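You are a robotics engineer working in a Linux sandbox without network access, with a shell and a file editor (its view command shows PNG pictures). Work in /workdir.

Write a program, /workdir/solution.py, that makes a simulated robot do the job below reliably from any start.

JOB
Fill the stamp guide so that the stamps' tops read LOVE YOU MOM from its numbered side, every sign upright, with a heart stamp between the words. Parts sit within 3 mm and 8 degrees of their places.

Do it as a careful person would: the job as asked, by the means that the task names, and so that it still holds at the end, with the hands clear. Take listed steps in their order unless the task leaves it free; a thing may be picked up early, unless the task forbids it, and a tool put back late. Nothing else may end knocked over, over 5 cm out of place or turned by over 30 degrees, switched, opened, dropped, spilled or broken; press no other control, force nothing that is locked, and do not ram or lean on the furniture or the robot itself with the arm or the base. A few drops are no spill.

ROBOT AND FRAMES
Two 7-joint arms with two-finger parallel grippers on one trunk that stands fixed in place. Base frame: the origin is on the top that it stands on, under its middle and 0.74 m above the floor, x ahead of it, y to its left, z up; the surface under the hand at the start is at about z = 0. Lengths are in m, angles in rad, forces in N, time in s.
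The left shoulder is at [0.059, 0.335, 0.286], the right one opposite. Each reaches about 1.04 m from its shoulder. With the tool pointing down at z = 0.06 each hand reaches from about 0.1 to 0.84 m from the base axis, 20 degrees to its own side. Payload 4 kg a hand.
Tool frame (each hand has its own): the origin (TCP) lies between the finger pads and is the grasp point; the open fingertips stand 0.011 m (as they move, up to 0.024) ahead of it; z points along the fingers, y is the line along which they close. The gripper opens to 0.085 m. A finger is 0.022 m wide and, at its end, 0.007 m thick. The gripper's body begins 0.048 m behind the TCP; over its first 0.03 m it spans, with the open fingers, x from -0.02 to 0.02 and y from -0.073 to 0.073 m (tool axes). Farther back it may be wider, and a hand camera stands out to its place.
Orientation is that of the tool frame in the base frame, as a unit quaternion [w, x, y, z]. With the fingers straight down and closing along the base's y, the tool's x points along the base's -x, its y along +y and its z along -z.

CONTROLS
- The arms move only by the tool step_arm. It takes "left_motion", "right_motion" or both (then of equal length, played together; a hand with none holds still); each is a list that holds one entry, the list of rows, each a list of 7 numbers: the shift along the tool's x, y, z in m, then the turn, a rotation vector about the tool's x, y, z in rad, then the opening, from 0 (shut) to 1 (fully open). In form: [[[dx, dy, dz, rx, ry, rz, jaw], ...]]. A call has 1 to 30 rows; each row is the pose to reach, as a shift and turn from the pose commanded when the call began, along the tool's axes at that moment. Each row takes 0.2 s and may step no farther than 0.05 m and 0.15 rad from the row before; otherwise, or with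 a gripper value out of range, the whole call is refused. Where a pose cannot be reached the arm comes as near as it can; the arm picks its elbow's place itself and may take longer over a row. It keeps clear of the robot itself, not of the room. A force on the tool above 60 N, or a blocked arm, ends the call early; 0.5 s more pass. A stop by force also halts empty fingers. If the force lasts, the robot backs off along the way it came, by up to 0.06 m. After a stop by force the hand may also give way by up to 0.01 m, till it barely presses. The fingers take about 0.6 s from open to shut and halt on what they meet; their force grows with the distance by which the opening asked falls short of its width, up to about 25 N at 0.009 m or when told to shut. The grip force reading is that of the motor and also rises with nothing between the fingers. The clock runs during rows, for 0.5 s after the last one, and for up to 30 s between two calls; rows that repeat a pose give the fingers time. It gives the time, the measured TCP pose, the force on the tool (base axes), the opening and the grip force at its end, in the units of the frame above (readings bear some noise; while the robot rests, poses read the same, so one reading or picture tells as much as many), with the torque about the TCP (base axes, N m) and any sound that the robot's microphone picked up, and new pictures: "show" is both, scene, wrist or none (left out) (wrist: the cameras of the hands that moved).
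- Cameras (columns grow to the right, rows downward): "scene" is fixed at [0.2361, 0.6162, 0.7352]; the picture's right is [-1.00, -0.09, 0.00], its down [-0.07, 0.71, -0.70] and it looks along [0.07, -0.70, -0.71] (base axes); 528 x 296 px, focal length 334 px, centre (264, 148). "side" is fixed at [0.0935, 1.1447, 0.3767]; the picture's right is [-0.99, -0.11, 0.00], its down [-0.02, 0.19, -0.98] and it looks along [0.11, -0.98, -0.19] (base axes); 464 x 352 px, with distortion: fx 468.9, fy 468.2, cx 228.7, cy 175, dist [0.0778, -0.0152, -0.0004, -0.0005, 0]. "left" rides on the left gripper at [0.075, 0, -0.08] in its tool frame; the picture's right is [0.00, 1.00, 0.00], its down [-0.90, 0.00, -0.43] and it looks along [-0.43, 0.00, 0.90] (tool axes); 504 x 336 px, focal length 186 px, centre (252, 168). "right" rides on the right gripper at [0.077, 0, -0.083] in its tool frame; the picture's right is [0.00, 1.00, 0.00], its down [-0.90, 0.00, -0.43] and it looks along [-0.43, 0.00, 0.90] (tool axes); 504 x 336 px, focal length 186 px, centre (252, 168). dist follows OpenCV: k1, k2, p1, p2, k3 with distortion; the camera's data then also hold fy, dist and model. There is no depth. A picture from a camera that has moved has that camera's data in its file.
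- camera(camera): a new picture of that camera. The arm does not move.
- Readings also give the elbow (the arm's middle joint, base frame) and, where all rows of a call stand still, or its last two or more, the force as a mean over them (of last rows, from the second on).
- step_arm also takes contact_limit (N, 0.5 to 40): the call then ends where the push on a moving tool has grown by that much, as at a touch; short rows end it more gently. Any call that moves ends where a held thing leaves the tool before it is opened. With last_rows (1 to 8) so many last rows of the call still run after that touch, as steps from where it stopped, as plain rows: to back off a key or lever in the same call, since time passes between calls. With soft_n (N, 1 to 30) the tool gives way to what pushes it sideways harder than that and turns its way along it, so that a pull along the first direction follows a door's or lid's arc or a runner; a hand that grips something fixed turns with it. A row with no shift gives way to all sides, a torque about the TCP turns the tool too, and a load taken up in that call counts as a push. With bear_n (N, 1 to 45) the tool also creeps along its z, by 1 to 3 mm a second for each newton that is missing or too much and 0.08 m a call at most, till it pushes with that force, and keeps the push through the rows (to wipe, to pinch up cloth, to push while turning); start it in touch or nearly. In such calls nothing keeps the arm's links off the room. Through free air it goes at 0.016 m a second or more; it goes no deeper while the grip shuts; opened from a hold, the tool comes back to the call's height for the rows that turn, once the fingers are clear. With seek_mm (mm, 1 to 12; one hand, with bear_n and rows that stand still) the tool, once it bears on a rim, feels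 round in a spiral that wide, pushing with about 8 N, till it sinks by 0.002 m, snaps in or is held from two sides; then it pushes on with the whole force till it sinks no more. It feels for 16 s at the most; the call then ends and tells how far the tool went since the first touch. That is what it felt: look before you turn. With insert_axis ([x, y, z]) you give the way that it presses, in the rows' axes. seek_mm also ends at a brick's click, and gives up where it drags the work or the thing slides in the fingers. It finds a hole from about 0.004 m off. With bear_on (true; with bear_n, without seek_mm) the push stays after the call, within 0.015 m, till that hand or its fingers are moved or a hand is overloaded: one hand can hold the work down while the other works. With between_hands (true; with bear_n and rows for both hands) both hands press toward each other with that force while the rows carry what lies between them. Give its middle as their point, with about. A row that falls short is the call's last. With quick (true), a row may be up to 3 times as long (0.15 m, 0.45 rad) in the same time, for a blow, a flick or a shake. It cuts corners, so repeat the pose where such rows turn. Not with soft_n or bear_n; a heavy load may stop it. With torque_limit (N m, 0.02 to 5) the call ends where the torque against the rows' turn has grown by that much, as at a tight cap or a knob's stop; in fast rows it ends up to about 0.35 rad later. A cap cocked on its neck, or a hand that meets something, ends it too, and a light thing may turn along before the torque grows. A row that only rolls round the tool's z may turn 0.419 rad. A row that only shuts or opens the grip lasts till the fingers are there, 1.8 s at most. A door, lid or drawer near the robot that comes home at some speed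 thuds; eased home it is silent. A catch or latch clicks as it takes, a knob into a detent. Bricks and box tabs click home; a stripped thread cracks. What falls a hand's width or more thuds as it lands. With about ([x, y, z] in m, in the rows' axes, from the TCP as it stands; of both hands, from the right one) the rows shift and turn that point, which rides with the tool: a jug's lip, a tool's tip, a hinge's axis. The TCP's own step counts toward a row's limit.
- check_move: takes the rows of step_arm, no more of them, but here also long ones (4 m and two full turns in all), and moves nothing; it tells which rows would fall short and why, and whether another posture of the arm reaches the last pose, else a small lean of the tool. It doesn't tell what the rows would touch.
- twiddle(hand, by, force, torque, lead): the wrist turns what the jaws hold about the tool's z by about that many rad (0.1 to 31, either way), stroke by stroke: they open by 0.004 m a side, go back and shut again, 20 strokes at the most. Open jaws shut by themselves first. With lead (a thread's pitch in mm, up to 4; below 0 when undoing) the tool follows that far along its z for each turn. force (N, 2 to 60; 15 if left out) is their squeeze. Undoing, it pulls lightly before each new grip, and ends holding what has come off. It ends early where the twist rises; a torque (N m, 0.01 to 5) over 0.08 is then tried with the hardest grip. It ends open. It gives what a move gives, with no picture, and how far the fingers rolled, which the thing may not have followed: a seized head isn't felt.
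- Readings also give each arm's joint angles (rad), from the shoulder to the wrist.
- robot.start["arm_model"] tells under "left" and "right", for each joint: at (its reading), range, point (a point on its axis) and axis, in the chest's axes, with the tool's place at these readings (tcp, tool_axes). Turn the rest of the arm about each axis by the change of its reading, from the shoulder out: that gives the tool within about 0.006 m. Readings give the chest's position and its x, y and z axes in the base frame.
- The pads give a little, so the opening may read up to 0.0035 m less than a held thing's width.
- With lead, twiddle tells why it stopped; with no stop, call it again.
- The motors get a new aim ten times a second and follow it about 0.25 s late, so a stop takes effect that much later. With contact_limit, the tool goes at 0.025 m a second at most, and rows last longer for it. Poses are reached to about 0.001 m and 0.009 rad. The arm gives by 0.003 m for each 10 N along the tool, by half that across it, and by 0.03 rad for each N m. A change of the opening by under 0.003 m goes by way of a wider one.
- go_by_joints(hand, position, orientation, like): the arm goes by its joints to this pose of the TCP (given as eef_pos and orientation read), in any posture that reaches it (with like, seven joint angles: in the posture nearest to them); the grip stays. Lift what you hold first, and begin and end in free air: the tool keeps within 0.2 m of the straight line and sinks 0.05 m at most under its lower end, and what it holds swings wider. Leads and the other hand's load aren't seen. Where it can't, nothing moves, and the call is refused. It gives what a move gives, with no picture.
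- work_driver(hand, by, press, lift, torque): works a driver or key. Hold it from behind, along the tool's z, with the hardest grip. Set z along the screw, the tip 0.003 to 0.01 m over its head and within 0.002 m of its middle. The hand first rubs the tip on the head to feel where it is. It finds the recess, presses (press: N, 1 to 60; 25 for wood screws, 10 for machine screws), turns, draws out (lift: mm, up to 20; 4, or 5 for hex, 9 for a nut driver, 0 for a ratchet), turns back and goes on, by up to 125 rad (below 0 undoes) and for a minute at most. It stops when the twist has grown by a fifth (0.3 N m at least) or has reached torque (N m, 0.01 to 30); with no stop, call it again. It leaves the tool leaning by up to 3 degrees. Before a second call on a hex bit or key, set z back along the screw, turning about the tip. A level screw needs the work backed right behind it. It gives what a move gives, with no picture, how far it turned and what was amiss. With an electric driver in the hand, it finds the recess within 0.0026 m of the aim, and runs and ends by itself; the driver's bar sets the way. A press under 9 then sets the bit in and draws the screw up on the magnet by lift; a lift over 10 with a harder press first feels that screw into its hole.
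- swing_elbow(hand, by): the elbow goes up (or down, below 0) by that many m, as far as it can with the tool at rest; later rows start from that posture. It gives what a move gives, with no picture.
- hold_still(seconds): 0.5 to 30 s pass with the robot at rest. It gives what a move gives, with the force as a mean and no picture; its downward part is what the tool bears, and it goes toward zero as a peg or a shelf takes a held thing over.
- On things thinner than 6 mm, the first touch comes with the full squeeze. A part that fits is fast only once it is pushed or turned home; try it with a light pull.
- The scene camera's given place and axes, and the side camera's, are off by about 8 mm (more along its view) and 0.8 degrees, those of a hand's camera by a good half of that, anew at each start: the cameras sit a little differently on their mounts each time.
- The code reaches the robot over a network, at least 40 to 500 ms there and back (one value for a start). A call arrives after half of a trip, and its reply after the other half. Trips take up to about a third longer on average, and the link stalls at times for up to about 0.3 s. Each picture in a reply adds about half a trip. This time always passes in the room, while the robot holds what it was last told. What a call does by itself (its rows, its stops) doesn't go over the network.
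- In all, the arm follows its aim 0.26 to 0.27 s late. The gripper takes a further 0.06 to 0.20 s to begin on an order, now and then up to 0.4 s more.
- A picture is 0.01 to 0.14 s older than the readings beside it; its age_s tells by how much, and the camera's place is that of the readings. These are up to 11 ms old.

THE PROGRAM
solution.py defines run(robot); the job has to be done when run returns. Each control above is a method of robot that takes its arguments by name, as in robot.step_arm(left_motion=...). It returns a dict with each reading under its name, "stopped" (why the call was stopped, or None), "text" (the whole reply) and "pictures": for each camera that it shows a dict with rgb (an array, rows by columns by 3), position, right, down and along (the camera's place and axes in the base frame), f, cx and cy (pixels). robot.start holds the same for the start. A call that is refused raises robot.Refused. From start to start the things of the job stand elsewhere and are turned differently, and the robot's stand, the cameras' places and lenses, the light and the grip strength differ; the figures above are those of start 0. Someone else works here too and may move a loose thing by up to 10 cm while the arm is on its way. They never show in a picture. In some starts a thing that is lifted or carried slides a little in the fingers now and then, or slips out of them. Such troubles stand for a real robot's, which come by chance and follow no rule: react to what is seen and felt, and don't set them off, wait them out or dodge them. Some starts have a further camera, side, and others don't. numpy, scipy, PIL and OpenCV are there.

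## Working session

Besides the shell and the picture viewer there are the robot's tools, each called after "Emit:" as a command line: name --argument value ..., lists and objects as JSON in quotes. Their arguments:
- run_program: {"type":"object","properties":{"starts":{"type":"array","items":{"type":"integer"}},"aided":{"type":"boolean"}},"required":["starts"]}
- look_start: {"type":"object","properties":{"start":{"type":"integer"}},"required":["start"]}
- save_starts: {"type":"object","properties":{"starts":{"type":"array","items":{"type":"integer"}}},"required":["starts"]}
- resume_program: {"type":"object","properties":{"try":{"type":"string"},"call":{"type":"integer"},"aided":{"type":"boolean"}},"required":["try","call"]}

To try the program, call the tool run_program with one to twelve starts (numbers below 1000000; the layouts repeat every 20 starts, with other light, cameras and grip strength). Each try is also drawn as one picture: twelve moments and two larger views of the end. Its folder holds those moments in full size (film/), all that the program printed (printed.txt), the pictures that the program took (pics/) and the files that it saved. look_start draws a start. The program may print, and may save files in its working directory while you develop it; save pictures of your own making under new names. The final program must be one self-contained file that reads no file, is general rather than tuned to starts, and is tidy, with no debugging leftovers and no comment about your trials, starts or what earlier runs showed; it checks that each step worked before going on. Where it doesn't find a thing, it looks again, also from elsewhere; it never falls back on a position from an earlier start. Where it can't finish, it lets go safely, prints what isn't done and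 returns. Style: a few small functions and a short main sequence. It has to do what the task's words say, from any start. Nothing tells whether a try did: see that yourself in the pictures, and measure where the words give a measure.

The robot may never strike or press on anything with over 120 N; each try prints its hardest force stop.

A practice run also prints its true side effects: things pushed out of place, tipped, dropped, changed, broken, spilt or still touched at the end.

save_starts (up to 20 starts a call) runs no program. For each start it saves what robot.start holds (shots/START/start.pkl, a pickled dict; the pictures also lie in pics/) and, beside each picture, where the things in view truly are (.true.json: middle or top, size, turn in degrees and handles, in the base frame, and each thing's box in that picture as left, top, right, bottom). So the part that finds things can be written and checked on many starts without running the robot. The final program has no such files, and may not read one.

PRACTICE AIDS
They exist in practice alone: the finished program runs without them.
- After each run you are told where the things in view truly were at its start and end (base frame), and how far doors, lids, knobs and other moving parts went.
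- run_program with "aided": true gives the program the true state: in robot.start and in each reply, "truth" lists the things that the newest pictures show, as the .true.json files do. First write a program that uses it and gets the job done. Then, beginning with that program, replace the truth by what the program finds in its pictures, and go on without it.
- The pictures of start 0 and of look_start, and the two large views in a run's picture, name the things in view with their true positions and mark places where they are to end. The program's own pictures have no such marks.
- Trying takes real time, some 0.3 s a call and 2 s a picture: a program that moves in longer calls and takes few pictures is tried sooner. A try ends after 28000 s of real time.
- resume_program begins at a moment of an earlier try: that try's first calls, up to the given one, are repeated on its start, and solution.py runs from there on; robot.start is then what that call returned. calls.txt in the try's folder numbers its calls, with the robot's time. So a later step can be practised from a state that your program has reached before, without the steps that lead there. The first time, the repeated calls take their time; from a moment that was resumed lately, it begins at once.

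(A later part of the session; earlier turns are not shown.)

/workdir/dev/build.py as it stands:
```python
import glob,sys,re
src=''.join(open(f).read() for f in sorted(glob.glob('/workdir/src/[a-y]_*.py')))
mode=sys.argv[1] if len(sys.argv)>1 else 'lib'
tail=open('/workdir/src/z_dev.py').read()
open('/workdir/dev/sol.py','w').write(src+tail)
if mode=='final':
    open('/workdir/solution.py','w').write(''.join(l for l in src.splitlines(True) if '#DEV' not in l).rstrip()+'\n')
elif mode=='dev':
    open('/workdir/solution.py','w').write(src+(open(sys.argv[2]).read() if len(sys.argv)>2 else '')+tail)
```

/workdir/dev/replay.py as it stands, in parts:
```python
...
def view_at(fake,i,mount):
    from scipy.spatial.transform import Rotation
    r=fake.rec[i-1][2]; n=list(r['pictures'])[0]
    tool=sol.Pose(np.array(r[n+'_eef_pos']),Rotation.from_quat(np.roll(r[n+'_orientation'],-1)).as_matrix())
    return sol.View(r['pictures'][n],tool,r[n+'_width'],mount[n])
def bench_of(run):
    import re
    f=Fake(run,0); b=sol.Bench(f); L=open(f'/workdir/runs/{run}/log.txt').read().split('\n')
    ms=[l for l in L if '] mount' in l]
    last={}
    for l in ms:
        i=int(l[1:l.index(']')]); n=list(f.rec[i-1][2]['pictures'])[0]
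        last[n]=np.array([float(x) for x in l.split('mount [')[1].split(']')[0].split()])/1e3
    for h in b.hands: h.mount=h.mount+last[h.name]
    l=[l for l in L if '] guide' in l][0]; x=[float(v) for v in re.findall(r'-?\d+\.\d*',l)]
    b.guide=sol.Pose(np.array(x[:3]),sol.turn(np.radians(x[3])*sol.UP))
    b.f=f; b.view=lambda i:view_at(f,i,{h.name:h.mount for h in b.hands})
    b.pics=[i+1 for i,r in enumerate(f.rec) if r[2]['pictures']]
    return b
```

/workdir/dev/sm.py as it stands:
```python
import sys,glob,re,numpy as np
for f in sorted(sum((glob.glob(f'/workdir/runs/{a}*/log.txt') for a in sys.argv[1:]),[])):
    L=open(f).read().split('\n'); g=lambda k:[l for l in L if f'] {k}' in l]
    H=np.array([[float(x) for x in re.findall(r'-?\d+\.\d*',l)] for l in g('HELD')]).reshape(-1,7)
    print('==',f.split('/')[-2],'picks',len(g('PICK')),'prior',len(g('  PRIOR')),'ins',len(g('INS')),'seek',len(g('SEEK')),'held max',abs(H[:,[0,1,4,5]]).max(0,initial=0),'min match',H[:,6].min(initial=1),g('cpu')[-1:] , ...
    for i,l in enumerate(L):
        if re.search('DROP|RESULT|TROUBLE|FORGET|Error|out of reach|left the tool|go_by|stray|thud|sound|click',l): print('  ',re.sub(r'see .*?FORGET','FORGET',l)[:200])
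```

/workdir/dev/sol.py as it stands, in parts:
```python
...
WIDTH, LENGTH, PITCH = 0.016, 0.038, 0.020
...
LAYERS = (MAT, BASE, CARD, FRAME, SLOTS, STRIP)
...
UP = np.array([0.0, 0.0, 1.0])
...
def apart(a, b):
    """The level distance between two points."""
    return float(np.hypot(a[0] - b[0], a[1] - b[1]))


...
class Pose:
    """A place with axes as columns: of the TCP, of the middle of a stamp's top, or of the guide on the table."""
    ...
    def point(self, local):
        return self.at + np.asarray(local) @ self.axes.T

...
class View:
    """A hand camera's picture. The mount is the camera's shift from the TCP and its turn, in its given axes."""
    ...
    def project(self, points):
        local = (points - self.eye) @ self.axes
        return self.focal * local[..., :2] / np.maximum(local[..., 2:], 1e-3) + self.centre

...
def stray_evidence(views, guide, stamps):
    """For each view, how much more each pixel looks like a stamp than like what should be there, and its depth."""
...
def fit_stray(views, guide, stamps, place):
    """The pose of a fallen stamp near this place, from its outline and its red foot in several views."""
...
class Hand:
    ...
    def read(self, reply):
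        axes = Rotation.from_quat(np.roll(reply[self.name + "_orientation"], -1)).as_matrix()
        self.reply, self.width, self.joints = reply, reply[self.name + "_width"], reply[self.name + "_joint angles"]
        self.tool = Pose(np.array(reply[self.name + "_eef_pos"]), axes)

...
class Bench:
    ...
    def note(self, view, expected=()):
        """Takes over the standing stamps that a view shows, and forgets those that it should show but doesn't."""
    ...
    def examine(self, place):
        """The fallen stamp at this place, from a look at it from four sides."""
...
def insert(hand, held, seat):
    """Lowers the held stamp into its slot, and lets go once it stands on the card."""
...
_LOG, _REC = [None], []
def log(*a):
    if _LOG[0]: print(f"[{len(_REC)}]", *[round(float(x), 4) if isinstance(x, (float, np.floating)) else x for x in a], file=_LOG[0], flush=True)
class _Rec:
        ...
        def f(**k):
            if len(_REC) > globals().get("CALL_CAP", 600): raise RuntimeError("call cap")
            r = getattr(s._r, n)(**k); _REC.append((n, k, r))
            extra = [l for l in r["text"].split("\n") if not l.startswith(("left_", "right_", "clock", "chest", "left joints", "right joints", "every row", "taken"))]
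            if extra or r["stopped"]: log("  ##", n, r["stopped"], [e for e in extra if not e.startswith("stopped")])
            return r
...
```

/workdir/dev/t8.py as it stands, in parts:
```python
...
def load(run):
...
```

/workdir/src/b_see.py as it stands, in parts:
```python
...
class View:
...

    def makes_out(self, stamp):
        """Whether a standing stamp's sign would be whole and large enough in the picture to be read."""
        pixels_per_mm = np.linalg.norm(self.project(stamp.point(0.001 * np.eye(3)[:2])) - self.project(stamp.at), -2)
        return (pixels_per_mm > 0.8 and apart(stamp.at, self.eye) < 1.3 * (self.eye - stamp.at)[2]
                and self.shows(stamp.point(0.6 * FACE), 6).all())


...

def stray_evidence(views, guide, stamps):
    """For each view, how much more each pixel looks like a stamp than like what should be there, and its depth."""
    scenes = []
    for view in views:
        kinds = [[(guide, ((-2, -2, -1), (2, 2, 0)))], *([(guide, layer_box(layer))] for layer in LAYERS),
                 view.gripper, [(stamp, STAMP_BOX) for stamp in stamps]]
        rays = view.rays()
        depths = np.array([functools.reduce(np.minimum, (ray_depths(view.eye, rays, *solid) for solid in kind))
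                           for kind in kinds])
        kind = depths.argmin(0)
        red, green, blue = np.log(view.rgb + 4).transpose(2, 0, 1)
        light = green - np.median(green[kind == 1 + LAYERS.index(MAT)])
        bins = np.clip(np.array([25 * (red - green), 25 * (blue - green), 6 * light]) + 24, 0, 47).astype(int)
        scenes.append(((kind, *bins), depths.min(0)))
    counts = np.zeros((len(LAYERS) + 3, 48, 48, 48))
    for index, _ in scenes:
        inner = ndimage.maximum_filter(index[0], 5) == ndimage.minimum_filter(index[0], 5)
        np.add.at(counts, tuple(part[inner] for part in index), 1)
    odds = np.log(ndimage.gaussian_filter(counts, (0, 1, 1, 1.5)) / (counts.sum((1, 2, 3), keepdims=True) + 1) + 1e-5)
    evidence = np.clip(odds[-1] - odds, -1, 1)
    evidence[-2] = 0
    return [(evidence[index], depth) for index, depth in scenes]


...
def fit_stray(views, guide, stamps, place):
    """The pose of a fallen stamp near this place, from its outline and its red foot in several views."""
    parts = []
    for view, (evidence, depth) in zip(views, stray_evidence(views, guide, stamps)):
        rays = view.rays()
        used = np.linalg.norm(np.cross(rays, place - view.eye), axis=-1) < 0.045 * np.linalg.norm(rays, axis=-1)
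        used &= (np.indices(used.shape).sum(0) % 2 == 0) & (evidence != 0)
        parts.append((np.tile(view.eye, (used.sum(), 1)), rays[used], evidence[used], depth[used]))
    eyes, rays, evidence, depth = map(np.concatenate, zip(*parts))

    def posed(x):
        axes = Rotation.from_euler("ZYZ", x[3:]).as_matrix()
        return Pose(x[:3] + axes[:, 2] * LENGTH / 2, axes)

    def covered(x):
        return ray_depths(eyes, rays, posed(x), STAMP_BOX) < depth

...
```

Emit:
run_program --starts '[20,21,27,28]' --aided true

```text
start 20: the program ran to its end; ended at 791 s after 201 calls; force stops 0; side effects: none; picture: runs/011_start20/film.png
truly, at the start (base frame, m): letter stamp middle [0.38, 0.177, 0.027], turned 90.0 degrees; letter stamp middle [0.26, -0.203, 0.027], turned -87.0 degrees; letter stamp middle [0.38, 0.287, 0.027], turned 83.0 degrees; letter stamp middle [0.38, -0.203, 0.027], turned -84.0 degrees; heart stamp middle [0.32, 0.177, 0.027], turned -90.0 degrees; letter stamp middle [0.38, -0.313, 0.027], turned -174.0 degrees; letter stamp middle [0.246, 0.29, 0.027], turned 100.0 degrees; letter stamp middle [0.26, -0.313, 0.027], turned -6.0 degrees; heart stamp middle [0.38, 0.232, 0.027], turned -90.0 degrees; letter stamp middle [0.32, -0.258, 0.027], turned -3.0 degrees; letter stamp middle [0.32, 0.232, 0.027], turned 85.0 degrees; letter stamp middle [0.26, 0.177, 0.027], turned 6.0 degrees; letter t stamp middle [0.38, -0.258, 0.027], turned 3.0 degrees; letter r stamp middle [0.32, -0.203, 0.027], turned 172.0 degrees; letter s stamp middle [0.32, -0.313, 0.027], turned -97.0 degrees; letter d stamp middle [0.26, -0.258, 0.027], turned 89.0 degrees
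truly, at the end (base frame, m): letter stamp middle [0.38, 0.177, 0.027], turned 90.0 degrees; letter stamp middle [0.26, -0.203, 0.027], turned -87.0 degrees; letter stamp middle [0.38, 0.287, 0.027], turned 83.0 degrees; letter stamp middle [0.38, -0.203, 0.027], turned -84.0 degrees; heart stamp middle [0.32, 0.177, 0.027], turned -90.0 degrees; letter stamp middle [0.374, 0.051, 0.027], turned -172.0 degrees; letter stamp middle [0.246, 0.29, 0.027], turned 100.0 degrees; letter stamp middle [0.26, -0.313, 0.027], turned -6.0 degrees; heart stamp middle [0.38, 0.232, 0.027], turned -90.0 degrees; letter stamp middle [0.32, -0.258, 0.027], turned -3.0 degrees; letter stamp middle [0.327, 0.15, 0.016], turned 74.0 degrees; letter stamp middle [0.26, 0.177, 0.027], turned 6.0 degrees; letter a stamp middle [0.26, 0.232, 0.027], turned 83.0 degrees; letter n stamp middle [0.32, 0.287, 0.027], turned -82.0 degrees; stamp guide middle [0.3, -0.013, 0.021], turned -90.0 degrees; letter stamp project board middle [0.3, -0.013, 0.004], turned -90.0 degrees

start 21: the program ran to its end; ended at 626 s after 165 calls; force stops 0; side effects: none; picture: runs/011_start21/film.png
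truly, at the start (base frame, m): letter stamp middle [0.38, 0.277, 0.027], turned 90.0 degrees; letter stamp middle [0.26, -0.103, 0.027], turned -87.0 degrees; letter stamp middle [0.38, 0.387, 0.027], turned 83.0 degrees; letter stamp middle [0.38, -0.103, 0.027], turned -84.0 degrees; heart stamp middle [0.32, 0.277, 0.027], turned -90.0 degrees; letter stamp middle [0.38, -0.213, 0.027], turned -174.0 degrees; letter stamp middle [0.267, 0.379, 0.027], turned -93.0 degrees; letter stamp middle [0.273, -0.231, 0.027], turned -98.0 degrees; heart stamp middle [0.391, 0.322, 0.027], turned 64.0 degrees; letter stamp middle [0.32, -0.158, 0.027], turned -3.0 degrees; letter stamp middle [0.302, 0.324, 0.027], turned 128.0 degrees; letter stamp middle [0.26, 0.277, 0.027], turned 6.0 degrees; letter r stamp middle [0.32, -0.103, 0.027], turned 172.0 degrees; letter t stamp middle [0.38, -0.158, 0.027], turned 3.0 degrees; letter n stamp middle [0.32, 0.387, 0.027], turned -82.0 degrees; stamp guide middle [0.3, 0.087, 0.021], turned -90.0 degrees
truly, at the end (base frame, m): letter stamp middle [0.38, 0.277, 0.027], turned 90.0 degrees; letter stamp middle [0.26, -0.103, 0.027], turned -87.0 degrees; letter stamp middle [0.38, 0.387, 0.027], turned 83.0 degrees; letter stamp middle [0.38, -0.103, 0.027], turned -84.0 degrees; heart stamp middle [0.32, 0.277, 0.027], turned -90.0 degrees; letter stamp middle [0.369, -0.123, 0.016], turned 6.0 degrees; letter stamp middle [0.267, 0.379, 0.027], turned -93.0 degrees; letter stamp middle [0.273, -0.231, 0.027], turned -98.0 degrees; heart stamp middle [0.391, 0.322, 0.027], turned 64.0 degrees; letter stamp middle [0.32, -0.158, 0.027], turned -3.0 degrees; letter stamp middle [0.302, 0.324, 0.027], turned 128.0 degrees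; letter stamp middle [0.26, 0.277, 0.027], turned 6.0 degrees; letter d stamp middle [0.26, -0.158, 0.027], turned 89.0 degrees; letter s stamp middle [0.32, -0.213, 0.027], turned -97.0 degrees; letter r stamp middle [0.32, -0.103, 0.027], turned 172.0 degrees; letter t stamp middle [0.38, -0.158, 0.027], turned 3.0 degrees

start 27: the program ran to its end; ended at 718 s after 185 calls; force stops 0; side effects: none; picture: runs/011_start27/film.png
truly, at the start (base frame, m): letter stamp middle [0.38, 0.277, 0.027], turned 90.0 degrees; letter stamp middle [0.26, -0.103, 0.027], turned -87.0 degrees; letter stamp middle [0.38, 0.387, 0.027], turned 83.0 degrees; letter stamp middle [0.386, -0.084, 0.027], turned 18.0 degrees; heart stamp middle [0.32, 0.277, 0.027], turned -90.0 degrees; letter stamp middle [0.387, -0.198, 0.027], turned -37.0 degrees; letter stamp middle [0.26, 0.387, 0.027], turned 100.0 degrees; letter stamp middle [0.273, -0.199, 0.027], turned 139.0 degrees; heart stamp middle [0.368, 0.33, 0.027], turned 172.0 degrees; letter stamp middle [0.32, -0.158, 0.027], turned -3.0 degrees; letter stamp middle [0.32, 0.332, 0.027], turned 85.0 degrees; letter stamp middle [0.26, 0.277, 0.027], turned 6.0 degrees; letter r stamp middle [0.32, -0.103, 0.027], turned 172.0 degrees; letter t stamp middle [0.38, -0.158, 0.027], turned 3.0 degrees; stamp guide middle [0.3, 0.087, 0.021], turned -90.0 degrees; letter stamp project board middle [0.3, 0.087, 0.004], turned -90.0 degrees
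truly, at the end (base frame, m): letter stamp middle [0.38, 0.277, 0.027], turned 90.0 degrees; letter stamp middle [0.26, -0.103, 0.027], turned -87.0 degrees; letter stamp middle [0.38, 0.387, 0.027], turned 83.0 degrees; letter stamp middle [0.386, -0.084, 0.027], turned 18.0 degrees; heart stamp middle [0.32, 0.277, 0.027], turned -90.0 degrees; letter stamp middle [0.386, 0.091, 0.016], turned -54.0 degrees; letter stamp middle [0.26, 0.387, 0.027], turned 100.0 degrees; letter stamp middle [0.273, -0.199, 0.027], turned 139.0 degrees; heart stamp middle [0.368, 0.33, 0.027], turned 172.0 degrees; letter stamp middle [0.32, -0.158, 0.027], turned -3.0 degrees; letter stamp middle [0.32, 0.332, 0.027], turned 85.0 degrees; letter stamp middle [0.26, 0.277, 0.027], turned 6.0 degrees; letter s stamp middle [0.32, -0.213, 0.027], turned -97.0 degrees; letter d stamp middle [0.26, -0.158, 0.027], turned 89.0 degrees; letter t stamp middle [0.38, -0.158, 0.027], turned 3.0 degrees; letter r stamp middle [0.32, -0.103, 0.027], turned 172.0 degrees

start 28: the program ran to its end; ended at 745 s after 211 calls; force stops 0; side effects: none; picture: runs/011_start28/film.png
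truly, at the start (base frame, m): letter stamp middle [0.38, 0.227, 0.027], turned 90.0 degrees; letter stamp middle [0.26, -0.153, 0.027], turned -87.0 degrees; letter stamp middle [0.38, 0.337, 0.027], turned 83.0 degrees; letter stamp middle [0.398, -0.158, 0.027], turned 92.0 degrees; heart stamp middle [0.32, 0.227, 0.027], turned -90.0 degrees; letter stamp middle [0.396, -0.264, 0.027], turned 83.0 degrees; letter stamp middle [0.26, 0.337, 0.027], turned 100.0 degrees; letter stamp middle [0.275, -0.28, 0.027], turned 154.0 degrees; heart stamp middle [0.38, 0.282, 0.027], turned -90.0 degrees; letter stamp middle [0.32, -0.208, 0.027], turned -3.0 degrees; letter stamp middle [0.32, 0.282, 0.027], turned 85.0 degrees; letter stamp middle [0.26, 0.227, 0.027], turned 6.0 degrees; letter n stamp middle [0.32, 0.337, 0.027], turned -82.0 degrees; letter a stamp middle [0.26, 0.282, 0.027], turned 83.0 degrees; letter t stamp middle [0.38, -0.208, 0.027], turned 3.0 degrees; letter r stamp middle [0.32, -0.153, 0.027], turned 172.0 degrees
truly, at the end (base frame, m): letter stamp middle [0.38, 0.227, 0.027], turned 90.0 degrees; letter stamp middle [0.26, -0.153, 0.027], turned -87.0 degrees; letter stamp middle [0.395, 0.268, 0.016], turned 92.0 degrees; letter stamp middle [0.398, -0.158, 0.027], turned 92.0 degrees; heart stamp middle [0.32, 0.227, 0.027], turned -90.0 degrees; letter stamp middle [0.396, -0.264, 0.027], turned 83.0 degrees; letter stamp middle [0.26, 0.337, 0.027], turned 100.0 degrees; letter stamp middle [0.275, -0.28, 0.027], turned 154.0 degrees; heart stamp middle [0.389, 0.327, 0.027], turned -99.0 degrees; letter stamp middle [0.32, -0.208, 0.027], turned -3.0 degrees; letter stamp middle [0.32, 0.282, 0.027], turned 85.0 degrees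; letter stamp middle [0.26, 0.227, 0.027], turned 6.0 degrees; letter n stamp middle [0.32, 0.337, 0.027], turned -82.0 degrees; letter a stamp middle [0.26, 0.282, 0.027], turned 83.0 degrees; pink t-shirt middle [0.276, 0.577, 0.032], its own corners (two of the hem, then the upper outer ends) [[0.19, 0.562, 0.002], [0.268, 0.581, 0.001], [0.324, 0.478, 0.001], [0.219, 0.65, 0.001]], the middle of its top edge [0.365, 0.549, 0.002], 20% lying open; letter s stamp middle [0.32, -0.263, 0.027], turned -97.0 degrees
```

```bash
cd /workdir; sed -i 's/DROP|RESULT|TROUBLE/PICK  |DROP|RESULT|TROUBLE/' dev/sm.py; python3 dev/sm.py 011 | sed -E 's/ free \[[^]]*\]//' | cut -c1-190
```

```text
== 011_start20 picks 2 prior 3 ins 0 seek 0 held max [0. 0. 0. 0.] min match 1.0 ['[201] cpu 433.9396'] [188] survey 17 TERUDMSOY*LOMN*VA
   [46] DROP Y [0.3635 0.0477 0.0571]
   [65] RESULT 18 {} [] []
   [74] DROP O [0.2918 0.1441 0.0514]
   [94] stray [0.3264 0.149  0.022 ] 0.9075
   [107] fit_stray flat [0.3274 0.1501 0.016  2.8469 1.5708 0.    ] -1483.132 -1504.4169 0.9144 red -0.1897
   [107] TROUBLE there is no room to grip a stamp
   [125] stray [0.3264 0.1491 0.022 ] 0.9108
   [138] fit_stray flat [0.3276 0.1499 0.016  2.8555 1.5708 0.    ] -1469.6902 -1487.9359 0.9083 red -0.1949
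   [138] TROUBLE there is no room to grip a stamp
   [157] stray [0.3264 0.1492 0.022 ] 0.9155
   [170] fit_stray flat [0.3276 0.1503 0.016  2.8358 1.5708 0.    ] -1481.9535 -1505.3994 0.9131 red -0.1992
   [170] TROUBLE there is no room to grip a stamp
   [188] stray [0.3269 0.149  0.022 ] 0.9139
   [201] fit_stray flat [0.3275 0.1501 0.016  2.8306 1.5708 0.    ] -1464.2255 -1470.8308 0.9 red -0.205
   [201] TROUBLE there is no room to grip a stamp
   [201] RESULT 17 {'O': 1} [] []
== 011_start21 picks 1 prior 5 ins 0 seek 0 held max [0. 0. 0. 0.] min match 1.0 ['[165] cpu 328.0038'] [153] survey 17 RUETOSDM*LMO*VAON
   [48] DROP Y [ 0.3751 -0.1234  0.0493]
   [66] stray [ 0.363  -0.1144  0.022 ] 0.5142
   [78] fit_stray flat [ 0.369  -0.1235  0.016   3.278   1.5708  0.    ] -1213.8971 -1229.1158 0.8465 red 0.1439
   [78] TROUBLE there is no room to grip a stamp
   [95] stray [ 0.3631 -0.1125  0.022 ] 0.4372
   [107] fit_stray flat [ 0.3687 -0.1239  0.016   3.2667  1.5708  0.    ] -1198.6791 -1217.5921 0.8501 red 0.1458
   [107] TROUBLE there is no room to grip a stamp
   [124] stray [ 0.3632 -0.1124  0.022 ] 0.4401
   [136] fit_stray flat [ 0.3686 -0.1235  0.016   3.2992  1.5708  0.    ] -1201.0781 -1224.0088 0.8452 red 0.1595
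   [136] TROUBLE there is no room to grip a stamp
   [153] stray [ 0.3633 -0.1126  0.022 ] 0.4546
   [165] fit_stray flat [ 0.3689 -0.1239  0.016   3.2586  1.5708  0.    ] -1191.6262 -1203.7017 0.8481 red 0.1501
   [165] TROUBLE there is no room to grip a stamp
   [165] RESULT 17 {'Y': 1} [] []
== 011_start27 picks 1 prior 0 ins 0 seek 0 held max [0. 0. 0. 0.] min match 1.0 ['[185] cpu 414.3694'] [135] survey 17 TUDSMEORL*M*VAOON
   [51] DROP Y [0.3608 0.0621 0.0574]
   [69] stray [0.3845 0.0929 0.022 ] 0.9018
   [82] fit_stray flat [0.3857 0.0906 0.016  3.7609 1.5708 0.    ] 290.8916 643.3918 -0.1566 red -0.1936
   [82] stray [0.2554 0.4413 0.022 ] 0.2767
   [94] fit_stray flat [0.2524 0.4486 0.016  3.1342 1.5708 0.    ] 566.3856 518.9986 -0.4505 red 0.0277
   [94] stray [0.2515 0.4993 0.022 ] 0.2055
   [99]   FORGET L [0.3382 0.5302 0.038 ] None
   [106] fit_stray flat [0.246  0.5154 0.008  0.3545 1.5708 0.    ] 292.956 271.3093 -0.2204 red -0.0487
   [106] stray [0.1564 0.0575 0.022 ] 0.0296
   [135] stray [0.3825 0.0949 0.022 ] 0.9384
   [148] fit_stray flat [0.3858 0.0907 0.016  3.7543 1.5708 0.    ] 351.0371 686.6991 -0.1868 red -0.2035
   [148] stray [0.3495 0.501  0.022 ] 0.1869
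   [148] stray [0.3884 0.0889 0.022 ] 0.904
   [160] fit_stray flat [0.3854 0.0907 0.016  3.7542 1.5708 0.    ] 301.0481 291.6209 -0.158 red -0.2281
   [160] stray [ 0.1558 -0.1585  0.022 ] 0.5411
   [173] fit_stray flat [ 0.154  -0.1667  0.016   1.5655  1.5708  0.    ] 719.2106 253.5278 -0.2214 red 0.0928
   [173] stray [ 0.1557 -0.1885  0.022 ] 0.3592
   [185] fit_stray flat [ 0.1386 -0.1928  0.016   3.2492  1.5708  0.    ] 492.8757 -98.2603 0.4466 red 0.002
   [185] RESULT 17 {'Y': 1} [] []
== 011_start28 picks 2 prior 2 ins 0 seek 0 held max [0. 0. 0. 0.] min match 1.0 ['[211] cpu 358.5758'] [198] survey 17 EDRYTUOSM*OML*ANO
   [49] DROP V [0.3668 0.2579 0.0498]
   [57]   FORGET * [0.38   0.2826 0.046 ] None
   [68] stray [0.3814 0.3092 0.022 ] 0.8806
   [74]   FORGET L [0.3366 0.3165 0.046 ] None
   [81] fit_stray flat [0.384  0.3104 0.016  1.4079 1.5708 0.    ] -1080.5974 -1083.8741 0.5937 red 0.2311
   [81] PICK  [0.3871 0.3291 0.016 ] 80.6652 left open 0.03 lean [-0.69  0.11  0.   -1.73] goal [0.3894 0.3272 0.046 ]
   [108] stray [0.3955 0.2692 0.022 ] 0.8737
   [121] fit_stray flat [0.3958 0.2672 0.016  3.1635 1.5708 0.    ] -1547.4908 -1570.2104 0.8665 red -0.2376
   [121] TROUBLE there is no room to grip a stamp
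   [138] stray [0.3954 0.2695 0.022 ] 0.8832
   [151] fit_stray flat [0.3961 0.2675 0.016  3.1929 1.5708 0.    ] -1554.2662 -1584.4048 0.8698 red -0.2378
   [151] TROUBLE there is no room to grip a stamp
   [168] stray [0.3957 0.2695 0.022 ] 0.8713
   [181] fit_stray flat [0.3958 0.2673 0.016  3.1566 1.5708 0.    ] -1540.1525 -1580.2343 0.8687 red -0.2304
   [181] TROUBLE there is no room to grip a stamp
   [198] stray [0.3954 0.2695 0.022 ] 0.8838
   [211] fit_stray flat [0.396  0.2676 0.016  3.1484 1.5708 0.    ] -1558.9508 -1589.226 0.8714 red -0.2405
   [211] TROUBLE there is no room to grip a stamp
   [211] RESULT 17 {'V': 1} [] []
```

```bash
cd /workdir; export OMP_NUM_THREADS=1 OPENBLAS_NUM_THREADS=1; cat > dev/cases.py <<'E'
# collects the examine() cases of runs: bench state and the four views
from replay import *
import re,os
out=pickle.load(open('/workdir/data/cases.pkl','rb')) if os.path.exists('/workdir/data/cases.pkl') else {}
for run in sys.argv[1:]:
    L=open(f'/workdir/runs/{run}/log.txt').read().split('\n'); place=None; sv=None; done=[]
    b=bench_of(run); last=None
    for l in L:
        if '] survey' in l: sv=int(l[1:l.index(']')])
        if '] stray' in l: place=np.array([float(v) for v in l.split('[')[2].split(']')[0].split()])
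        if '] fit_stray' in l:
            i=int(l[1:l.index(']')])
            if any(sol.apart(place,p)<.006 for p in done): continue
            done.append(place)
            if last!=sv:
                b.stamps=[]; last=sv
                prev=max([int(x[1:x.index(']')]) for x in L if re.search(r'\] (guide|survey|fit_stray|PICK)',x) and int(x[1:x.index(']')])<sv])
                for j in [j for j in b.pics if prev<j<=sv][-14:]: b.note(b.view(j))
            idx=[j for j in b.pics if j<=i][-4:]
            raw=[]
            for j in idx:
                v=b.view(j); b.note(v); r=b.f.rec[j-1][2]; n=list(r['pictures'])[0]
                raw.append((r['pictures'][n],(v.tool.at,v.tool.axes),r[n+'_width'],[h.mount for h in b.hands if h.name==n][0]))
            out[run,i]=dict(place=place,raw=raw,guide=(b.guide.at,b.guide.axes),stamps=[(s.at,s.axes,s.sign) for s in b.stamps],truth=r.get('truth'))
            print(run,i,place,len(b.stamps),flush=True)
pickle.dump(out,open('/workdir/data/cases.pkl','wb'))
E
cd dev; time python3 cases.py 011_start20 011_start21 011_start27 011_start28
```

```text
011_start20 107 [0.3264 0.149  0.022 ] 17
011_start21 78 [ 0.363  -0.1144  0.022 ] 17
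011_start27 82 [0.3845 0.0929 0.022 ] 17
011_start27 94 [0.2554 0.4413 0.022 ] 18
011_start27 106 [0.2515 0.4993 0.022 ] 17
011_start27 173 [ 0.1558 -0.1585  0.022 ] 17
011_start27 185 [ 0.1557 -0.1885  0.022 ] 17
011_start28 81 [0.3814 0.3092 0.022 ] 16
011_start28 121 [0.3955 0.2692 0.022 ] 17
real	5m49.502s
user	5m47.591s
sys	0m0.786s
```

```bash
cd /workdir/dev; export OMP_NUM_THREADS=1 OPENBLAS_NUM_THREADS=1; cat > t21.py <<'E'
import sys,pickle,cv2,numpy as np,sol
from sol import *
def case(c):
    return [View(p,Pose(*t),w,m) for p,t,w,m in c['raw']],Pose(*c['guide']),[Pose(*s) for s in c['stamps']],c['place']
C=pickle.load(open('/workdir/data/cases.pkl','rb'))
if __name__=='__main__':
    rows=[]
    for k in sys.argv[1:]:
        r,i=k.split(':'); views,g,st,p=case(C[r,int(i)]); row=[]
        for v,(e,_) in zip(views,stray_evidence(views,g,st)):
            c=v.project(p); a=cv2.getRectSubPix(v.rgb,(80,80),tuple(map(float,c)))[...,::-1]; b=cv2.getRectSubPix(np.float32(e*127+128),(80,80),tuple(map(float,c)))
            row+=[a,np.dstack([b]*3)]
        rows.append(np.hstack(row))
    cv2.imwrite('a.png',cv2.resize(np.vstack(rows),None,fx=2.4,fy=2.4))
E
python3 t21.py 011_start27:82 011_start28:81 011_start20:107 011_start27:185 011_start27:106;  (python3 cases.py 010_start6 > /tmp/cases.log 2>&1 &)
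```

```text
[ WARN:0@15.293] global loadsave.cpp:1063 imwrite_ Unsupported depth image for selected encoder is fallbacked to CV_8U.
```

View /workdir/dev/a.png

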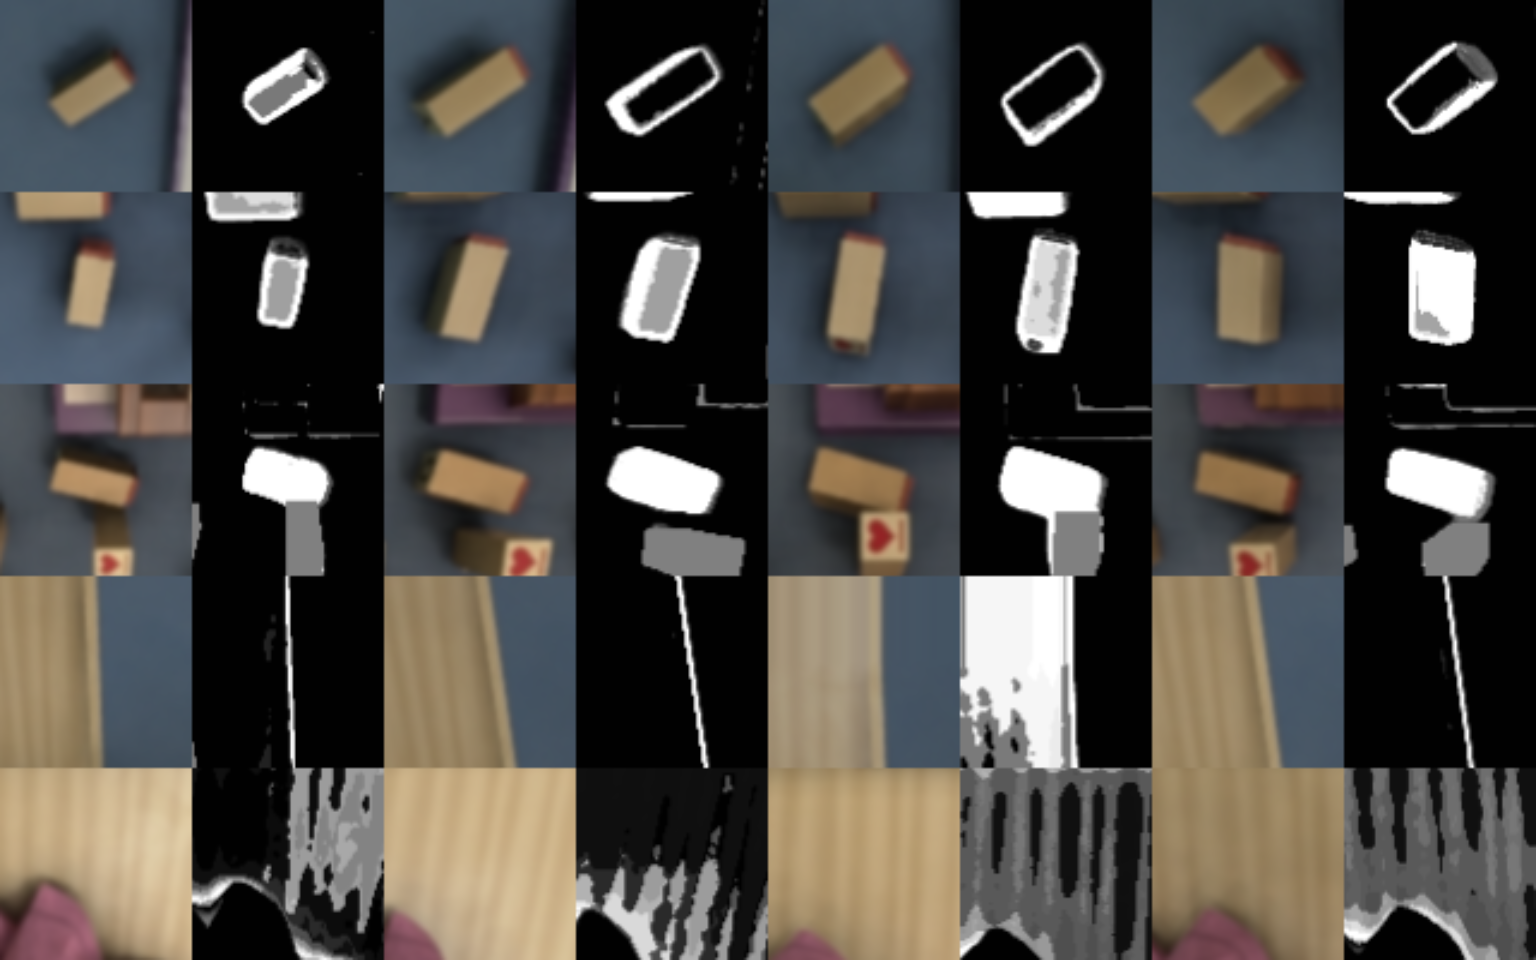

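```bash
cd /workdir; export OMP_NUM_THREADS=1 OPENBLAS_NUM_THREADS=1; sleep 200; cat /tmp/cases.log; python3 - <<'E'
import sys; sys.path.insert(0,'dev'); from ed import sub
sub('b_see.py','''    def makes_out(self''','''    def around(self, point, radius):
        """Which pixels look this near past the point."""
        rays = self.rays()
        return np.linalg.norm(np.cross(rays, point - self.eye), axis=-1) < radius * np.linalg.norm(rays, axis=-1)

    def makes_out(self''')
sub('b_see.py','''def stray_evidence(views, guide, stamps):
    """For each view, how much more each pixel looks like a stamp than like what should be there, and its depth."""
    scenes = []
''','''def stray_evidence(views, guide, stamps, suspect=None):
    """For each view, how much more each pixel looks like a stamp than like what should be there, and its depth.

    The colours of each kind of thing are learnt from the views themselves, leaving out a suspect place.
    """
    scenes, counts = [], np.zeros((len(LAYERS) + 3, 48, 48, 48))
''')
sub('b_see.py','''        scenes.append(((kind, *bins), depths.min(0)))
    counts = np.zeros((len(LAYERS) + 3, 48, 48, 48))
    for index, _ in scenes:
        inner = ndimage.maximum_filter(index[0], 5) == ndimage.minimum_filter(index[0], 5)
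        np.add.at(counts, tuple(part[inner] for part in index), 1)
''','''        sure = ndimage.maximum_filter(kind, 5) == ndimage.minimum_filter(kind, 5)
        if suspect is not None:
            sure &= (kind == len(kinds) - 1) | ~view.around(suspect, 0.035)
        np.add.at(counts, (kind[sure], *bins[:, sure]), 1)
        scenes.append(((kind, *bins), depths.min(0)))
    counts[-1] += ndimage.gaussian_filter(counts[-1], (2, 2, 3))
''')
sub('b_see.py','''    for view, (evidence, depth) in zip(views, stray_evidence(views, guide, stamps)):
        rays = view.rays()
        used = np.linalg.norm(np.cross(rays, place - view.eye), axis=-1) < 0.045 * np.linalg.norm(rays, axis=-1)
        used &= (np.indices(used.shape).sum(0) % 2 == 0) & (evidence != 0)
        parts.append((np.tile(view.eye, (used.sum(), 1)), rays[used], evidence[used], depth[used]))
''','''    for view, (evidence, depth) in zip(views, stray_evidence(views, guide, stamps, place)):
        used = view.around(place, 0.045) & (np.indices(depth.shape).sum(0) % 2 == 0) & (evidence != 0)
        parts.append((np.tile(view.eye, (used.sum(), 1)), view.rays()[used], evidence[used], depth[used]))
''')
E
python3 dev/build.py; cd dev; python3 t21.py 011_start27:82 011_start28:81 011_start20:107 011_start27:185 011_start21:78
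```

```text
010_start6 154 [ 0.4541 -0.0728  0.022 ] 17
010_start6 202 [ 0.4521 -0.0648  0.022 ] 17
010_start6 250 [ 0.4401 -0.0508  0.022 ] 17[ WARN:0@14.064] global loadsave.cpp:1063 imwrite_ Unsupported depth image for selected encoder is fallbacked to CV_8U.
```

View /workdir/dev/a.png

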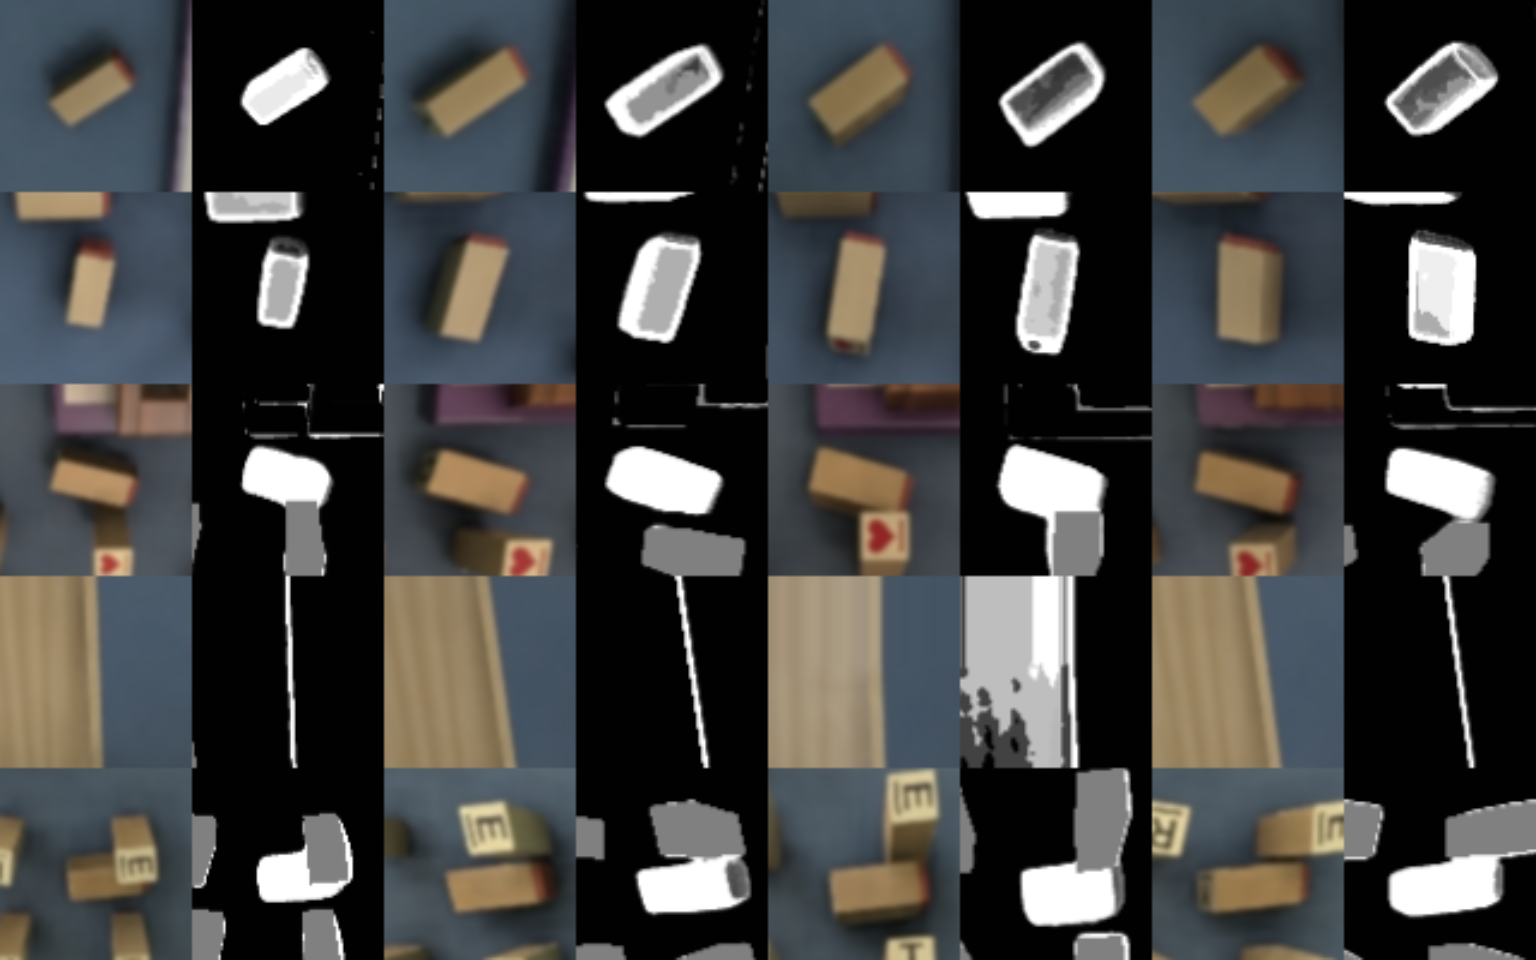

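```bash
cd /workdir/dev; export OMP_NUM_THREADS=1 OPENBLAS_NUM_THREADS=1; sed -i 's/stray_evidence(views,g,st))/stray_evidence(views,g,st,p))/' t21.py; cat > t22.py <<'E'
from t21 import *
sol._LOG[0]=sys.stdout
for k,c in C.items():
    if sys.argv[1:] and not any(a in k[0] for a in sys.argv[1:]): continue
    views,g,st,p=case(c); print(k,end=' ')
    s=fit_stray(views,g,st,p)
    T=[t for t in c['truth'] or [] if 'stamp' in t.get('name','') and 'middle' in t and apart(t['middle'],p)<.03 and 'guide' not in t['name'] and 'board' not in t['name']]
    print('     ->',s and s.point(-LENGTH/2*UP), [(t['middle']) for t in T])
E
python3 t22.py | sed -E 's/ free \[[^]]*\]//'; cat /tmp/cases.log
```

```text
('011_start20', 107) [0] fit_stray flat [0.3274 0.1497 0.016  2.8453 1.5708 0.    ] -1567.0077 -1585.8215 0.9584 red -0.192
     -> [0.3274 0.1497 0.016 ] []
('011_start21', 78) [0] fit_stray flat [ 0.3684 -0.1235  0.016   0.1493  1.5708  0.    ] -1332.9991 -1375.8225 0.927 red -0.1615
     -> [ 0.3684 -0.1235  0.016 ] []
('011_start27', 82) [0] fit_stray flat [0.3858 0.0907 0.016  0.598  1.5708 0.    ] -1741.3493 -1746.1104 0.9347 red 0.2034
     -> [0.3858 0.0907 0.016 ] []
('011_start27', 94) [0] fit_stray flat [0.2635 0.4477 0.016  3.1304 1.5708 0.    ] 869.1354 736.7826 -0.625 red 0.0421
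     -> None []
('011_start27', 106) [0] fit_stray flat [0.2713 0.519  0.008  3.1428 1.5708 0.    ] 588.8004 541.0589 -0.4613 red -0.0152
     -> None []
('011_start27', 173) [0] fit_stray flat [ 0.1549 -0.1659  0.016   1.5275  1.5708  0.    ] 826.8623 375.5347 -0.3286 red 0.0586
     -> None []
('011_start27', 185) [0] fit_stray flat [ 0.1496 -0.204   0.016   1.5882  1.5708  0.    ] 645.666 290.1095 -0.2732 red 0.0435
     -> None []
('011_start28', 81) [0] fit_stray flat [0.3839 0.3102 0.016  1.3816 1.5708 0.    ] -1636.7548 -1628.7499 0.8959 red 0.228
     -> [0.3839 0.3102 0.016 ] []
('011_start28', 121) [0] fit_stray flat [0.3957 0.2671 0.016  3.1422 1.5708 0.    ] -1705.5915 -1752.9649 0.9513 red -0.2399
     -> [0.3957 0.2671 0.016 ] []
010_start6 154 [ 0.4541 -0.0728  0.022 ] 17
010_start6 202 [ 0.4521 -0.0648  0.022 ] 17
010_start6 250 [ 0.4401 -0.0508  0.022 ] 17
010_start6 297 [ 0.4401 -0.0308  0.022 ] 17
010_start6 344 [ 0.4401 -0.0228  0.022 ] 17
010_start6 357 [0.302  0.3412 0.022 ] 17
010_start6 371 [0.184  0.3572 0.022 ] 17
```

```bash
cd /workdir; export OMP_NUM_THREADS=1 OPENBLAS_NUM_THREADS=1; python3 - <<'E'
import pickle,glob,numpy as np
st,rec=pickle.load(open('runs/010_start6/rec.pkl','rb'))
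print(type(st['truth'])); print(str(st['truth'])[:900])
E
```

```text
<class 'list'>
[{'name': 'letter stamp', 'centre': [0.43, 0.177, 0.027], 'size': [0.016, 0.016, 0.038], 'yaw': 90.0, 'tilt': 0, 'foot_top_z': [0.008, 0.046]}, {'name': 'letter stamp', 'centre': [0.31, -0.203, 0.027], 'size': [0.016, 0.016, 0.038], 'yaw': -87.0, 'tilt': 0, 'foot_top_z': [0.008, 0.046]}, {'name': 'letter stamp', 'centre': [0.43, 0.287, 0.027], 'size': [0.016, 0.016, 0.038], 'yaw': 83.0, 'tilt': 0, 'foot_top_z': [0.008, 0.046]}, {'name': 'letter stamp', 'centre': [0.43, -0.203, 0.027], 'size': [0.016, 0.016, 0.038], 'yaw': -84.0, 'tilt': 0, 'foot_top_z': [0.008, 0.046]}, {'name': 'heart stamp', 'centre': [0.37, 0.177, 0.027], 'size': [0.016, 0.016, 0.038], 'yaw': -90.0, 'tilt': 0, 'foot_top_z': [0.008, 0.046]}, {'name': 'letter stamp', 'centre': [0.43, -0.313, 0.027], 'size': [0.016, 0.016, 0.038], 'yaw': -174.0, 'tilt': 0, 'foot_top_z': [0.008, 0.046]}, {'name': 'letter stamp', 'centre':
```

```bash
cd /workdir; export OMP_NUM_THREADS=1 OPENBLAS_NUM_THREADS=1; cat > dev/moved.py <<'E'
import pickle,glob,sys,numpy as np
for f in sorted(sum((glob.glob(f'/workdir/runs/{a}*/rec.pkl') for a in sys.argv[1:]),[])):
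    st,rec=pickle.load(open(f,'rb'))
    if 'truth' not in st: continue
    known=[(t['name'],np.array(t['centre'])) for t in st['truth'] if 'centre' in t]; ev=[]
    for i,(n,k,r) in enumerate(rec):
        for t in r.get('truth') or []:
            if 'centre' not in t: continue
            c=np.array(t['centre']); same=[p for nm,p in known if nm==t['name']]
            if same and min(np.linalg.norm(p-c) for p in same)>0.004 and c[2]<0.036: ev.append((i+1,t['name'][:9],t['centre']))
            if not same or min(np.linalg.norm(p-c) for p in same)>0.004: known.append((t['name'],c))
    print(f.split('/')[-2],ev)
E
python3 dev/moved.py 007 008 009_start3 009_start8 010_start5 010_start7 010_start9 011; grep -h 'PICK.*0.046 *\]$' runs/008*/log.txt | awk '{print $1,$3,$(NF-3),$(NF-2),$(NF-1)}' | tr '\n' ';'
```

```text
007_start0 [(114, 'letter st', [0.39, 0.038, 0.027]), (180, 'letter st', [0.391, -0.004, 0.027]), (222, 'letter st', [0.372, -0.202, 0.027]), (257, 'letter st', [0.372, -0.312, 0.027])]
007_start2 [(139, 'letter st', [0.26, 0.087, 0.027]), (293, 'heart sta', [0.43, 0.286, 0.027])]
008_start0 [(167, 'letter st', [0.369, -0.323, 0.027]), (229, 'letter st', [0.331, 0.226, 0.027])]
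008_start1 [(65, 'letter st', [0.391, 0.267, 0.027]), (204, 'letter st', [0.371, -0.224, 0.027]), (262, 'letter st', [0.35, 0.347, 0.027]), (290, 'letter st', [0.351, 0.277, 0.027])]
008_start2 [(78, 'letter st', [0.466, 0.283, 0.027]), (134, 'heart sta', [0.44, 0.07, 0.027]), (202, 'letter st', [0.26, -0.045, 0.027])]
008_start4 []
009_start3 [(66, 'letter st', [0.259, 0.079, 0.027]), (292, 'letter st', [0.369, 0.237, 0.027]), (318, 'letter st', [0.369, 0.227, 0.027])]
009_start8 [(158, 'letter st', [0.369, -0.273, 0.027]), (217, 'letter st', [0.351, 0.298, 0.027]), (245, 'letter st', [0.331, 0.228, 0.027])]
010_start5 [(80, 'letter st', [0.427, 0.128, 0.027])]
010_start7 [(206, 'letter st', [0.351, 0.338, 0.027]), (234, 'letter st', [0.349, 0.276, 0.027])]
010_start9 [(165, 'letter st', [0.371, -0.204, 0.028]), (192, 'letter st', [0.371, -0.313, 0.027]), (206, 'letter st', [0.39, -0.041, 0.027]), (284, 'letter st', [0.329, 0.227, 0.027])]
011_start20 [(47, 'letter st', [0.374, 0.051, 0.027]), (75, 'letter st', [0.327, 0.15, 0.016])]
011_start21 [(49, 'letter st', [0.369, -0.123, 0.016])]
011_start27 [(52, 'letter st', [0.386, 0.091, 0.016])]
011_start28 [(50, 'letter st', [0.395, 0.268, 0.016]), (50, 'heart sta', [0.384, 0.31, 0.016]), (90, 'heart sta', [0.389, 0.327, 0.027])]
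[131] O 0.3795 -0.2032 0.046;[158] U 0.369 -0.3232 0.046;[218] O [0.3312 0.227 0.046;[56] O [0.3905 0.2669 0.046;[157] U 0.3696 -0.2231 0.046;[176] U 0.3702 -0.2231 0.046;[195] U 0.3702 -0.2234 0.046;[253] O [0.3506 0.3466 0.046;[281] M [0.3506 0.2766 0.046;
```

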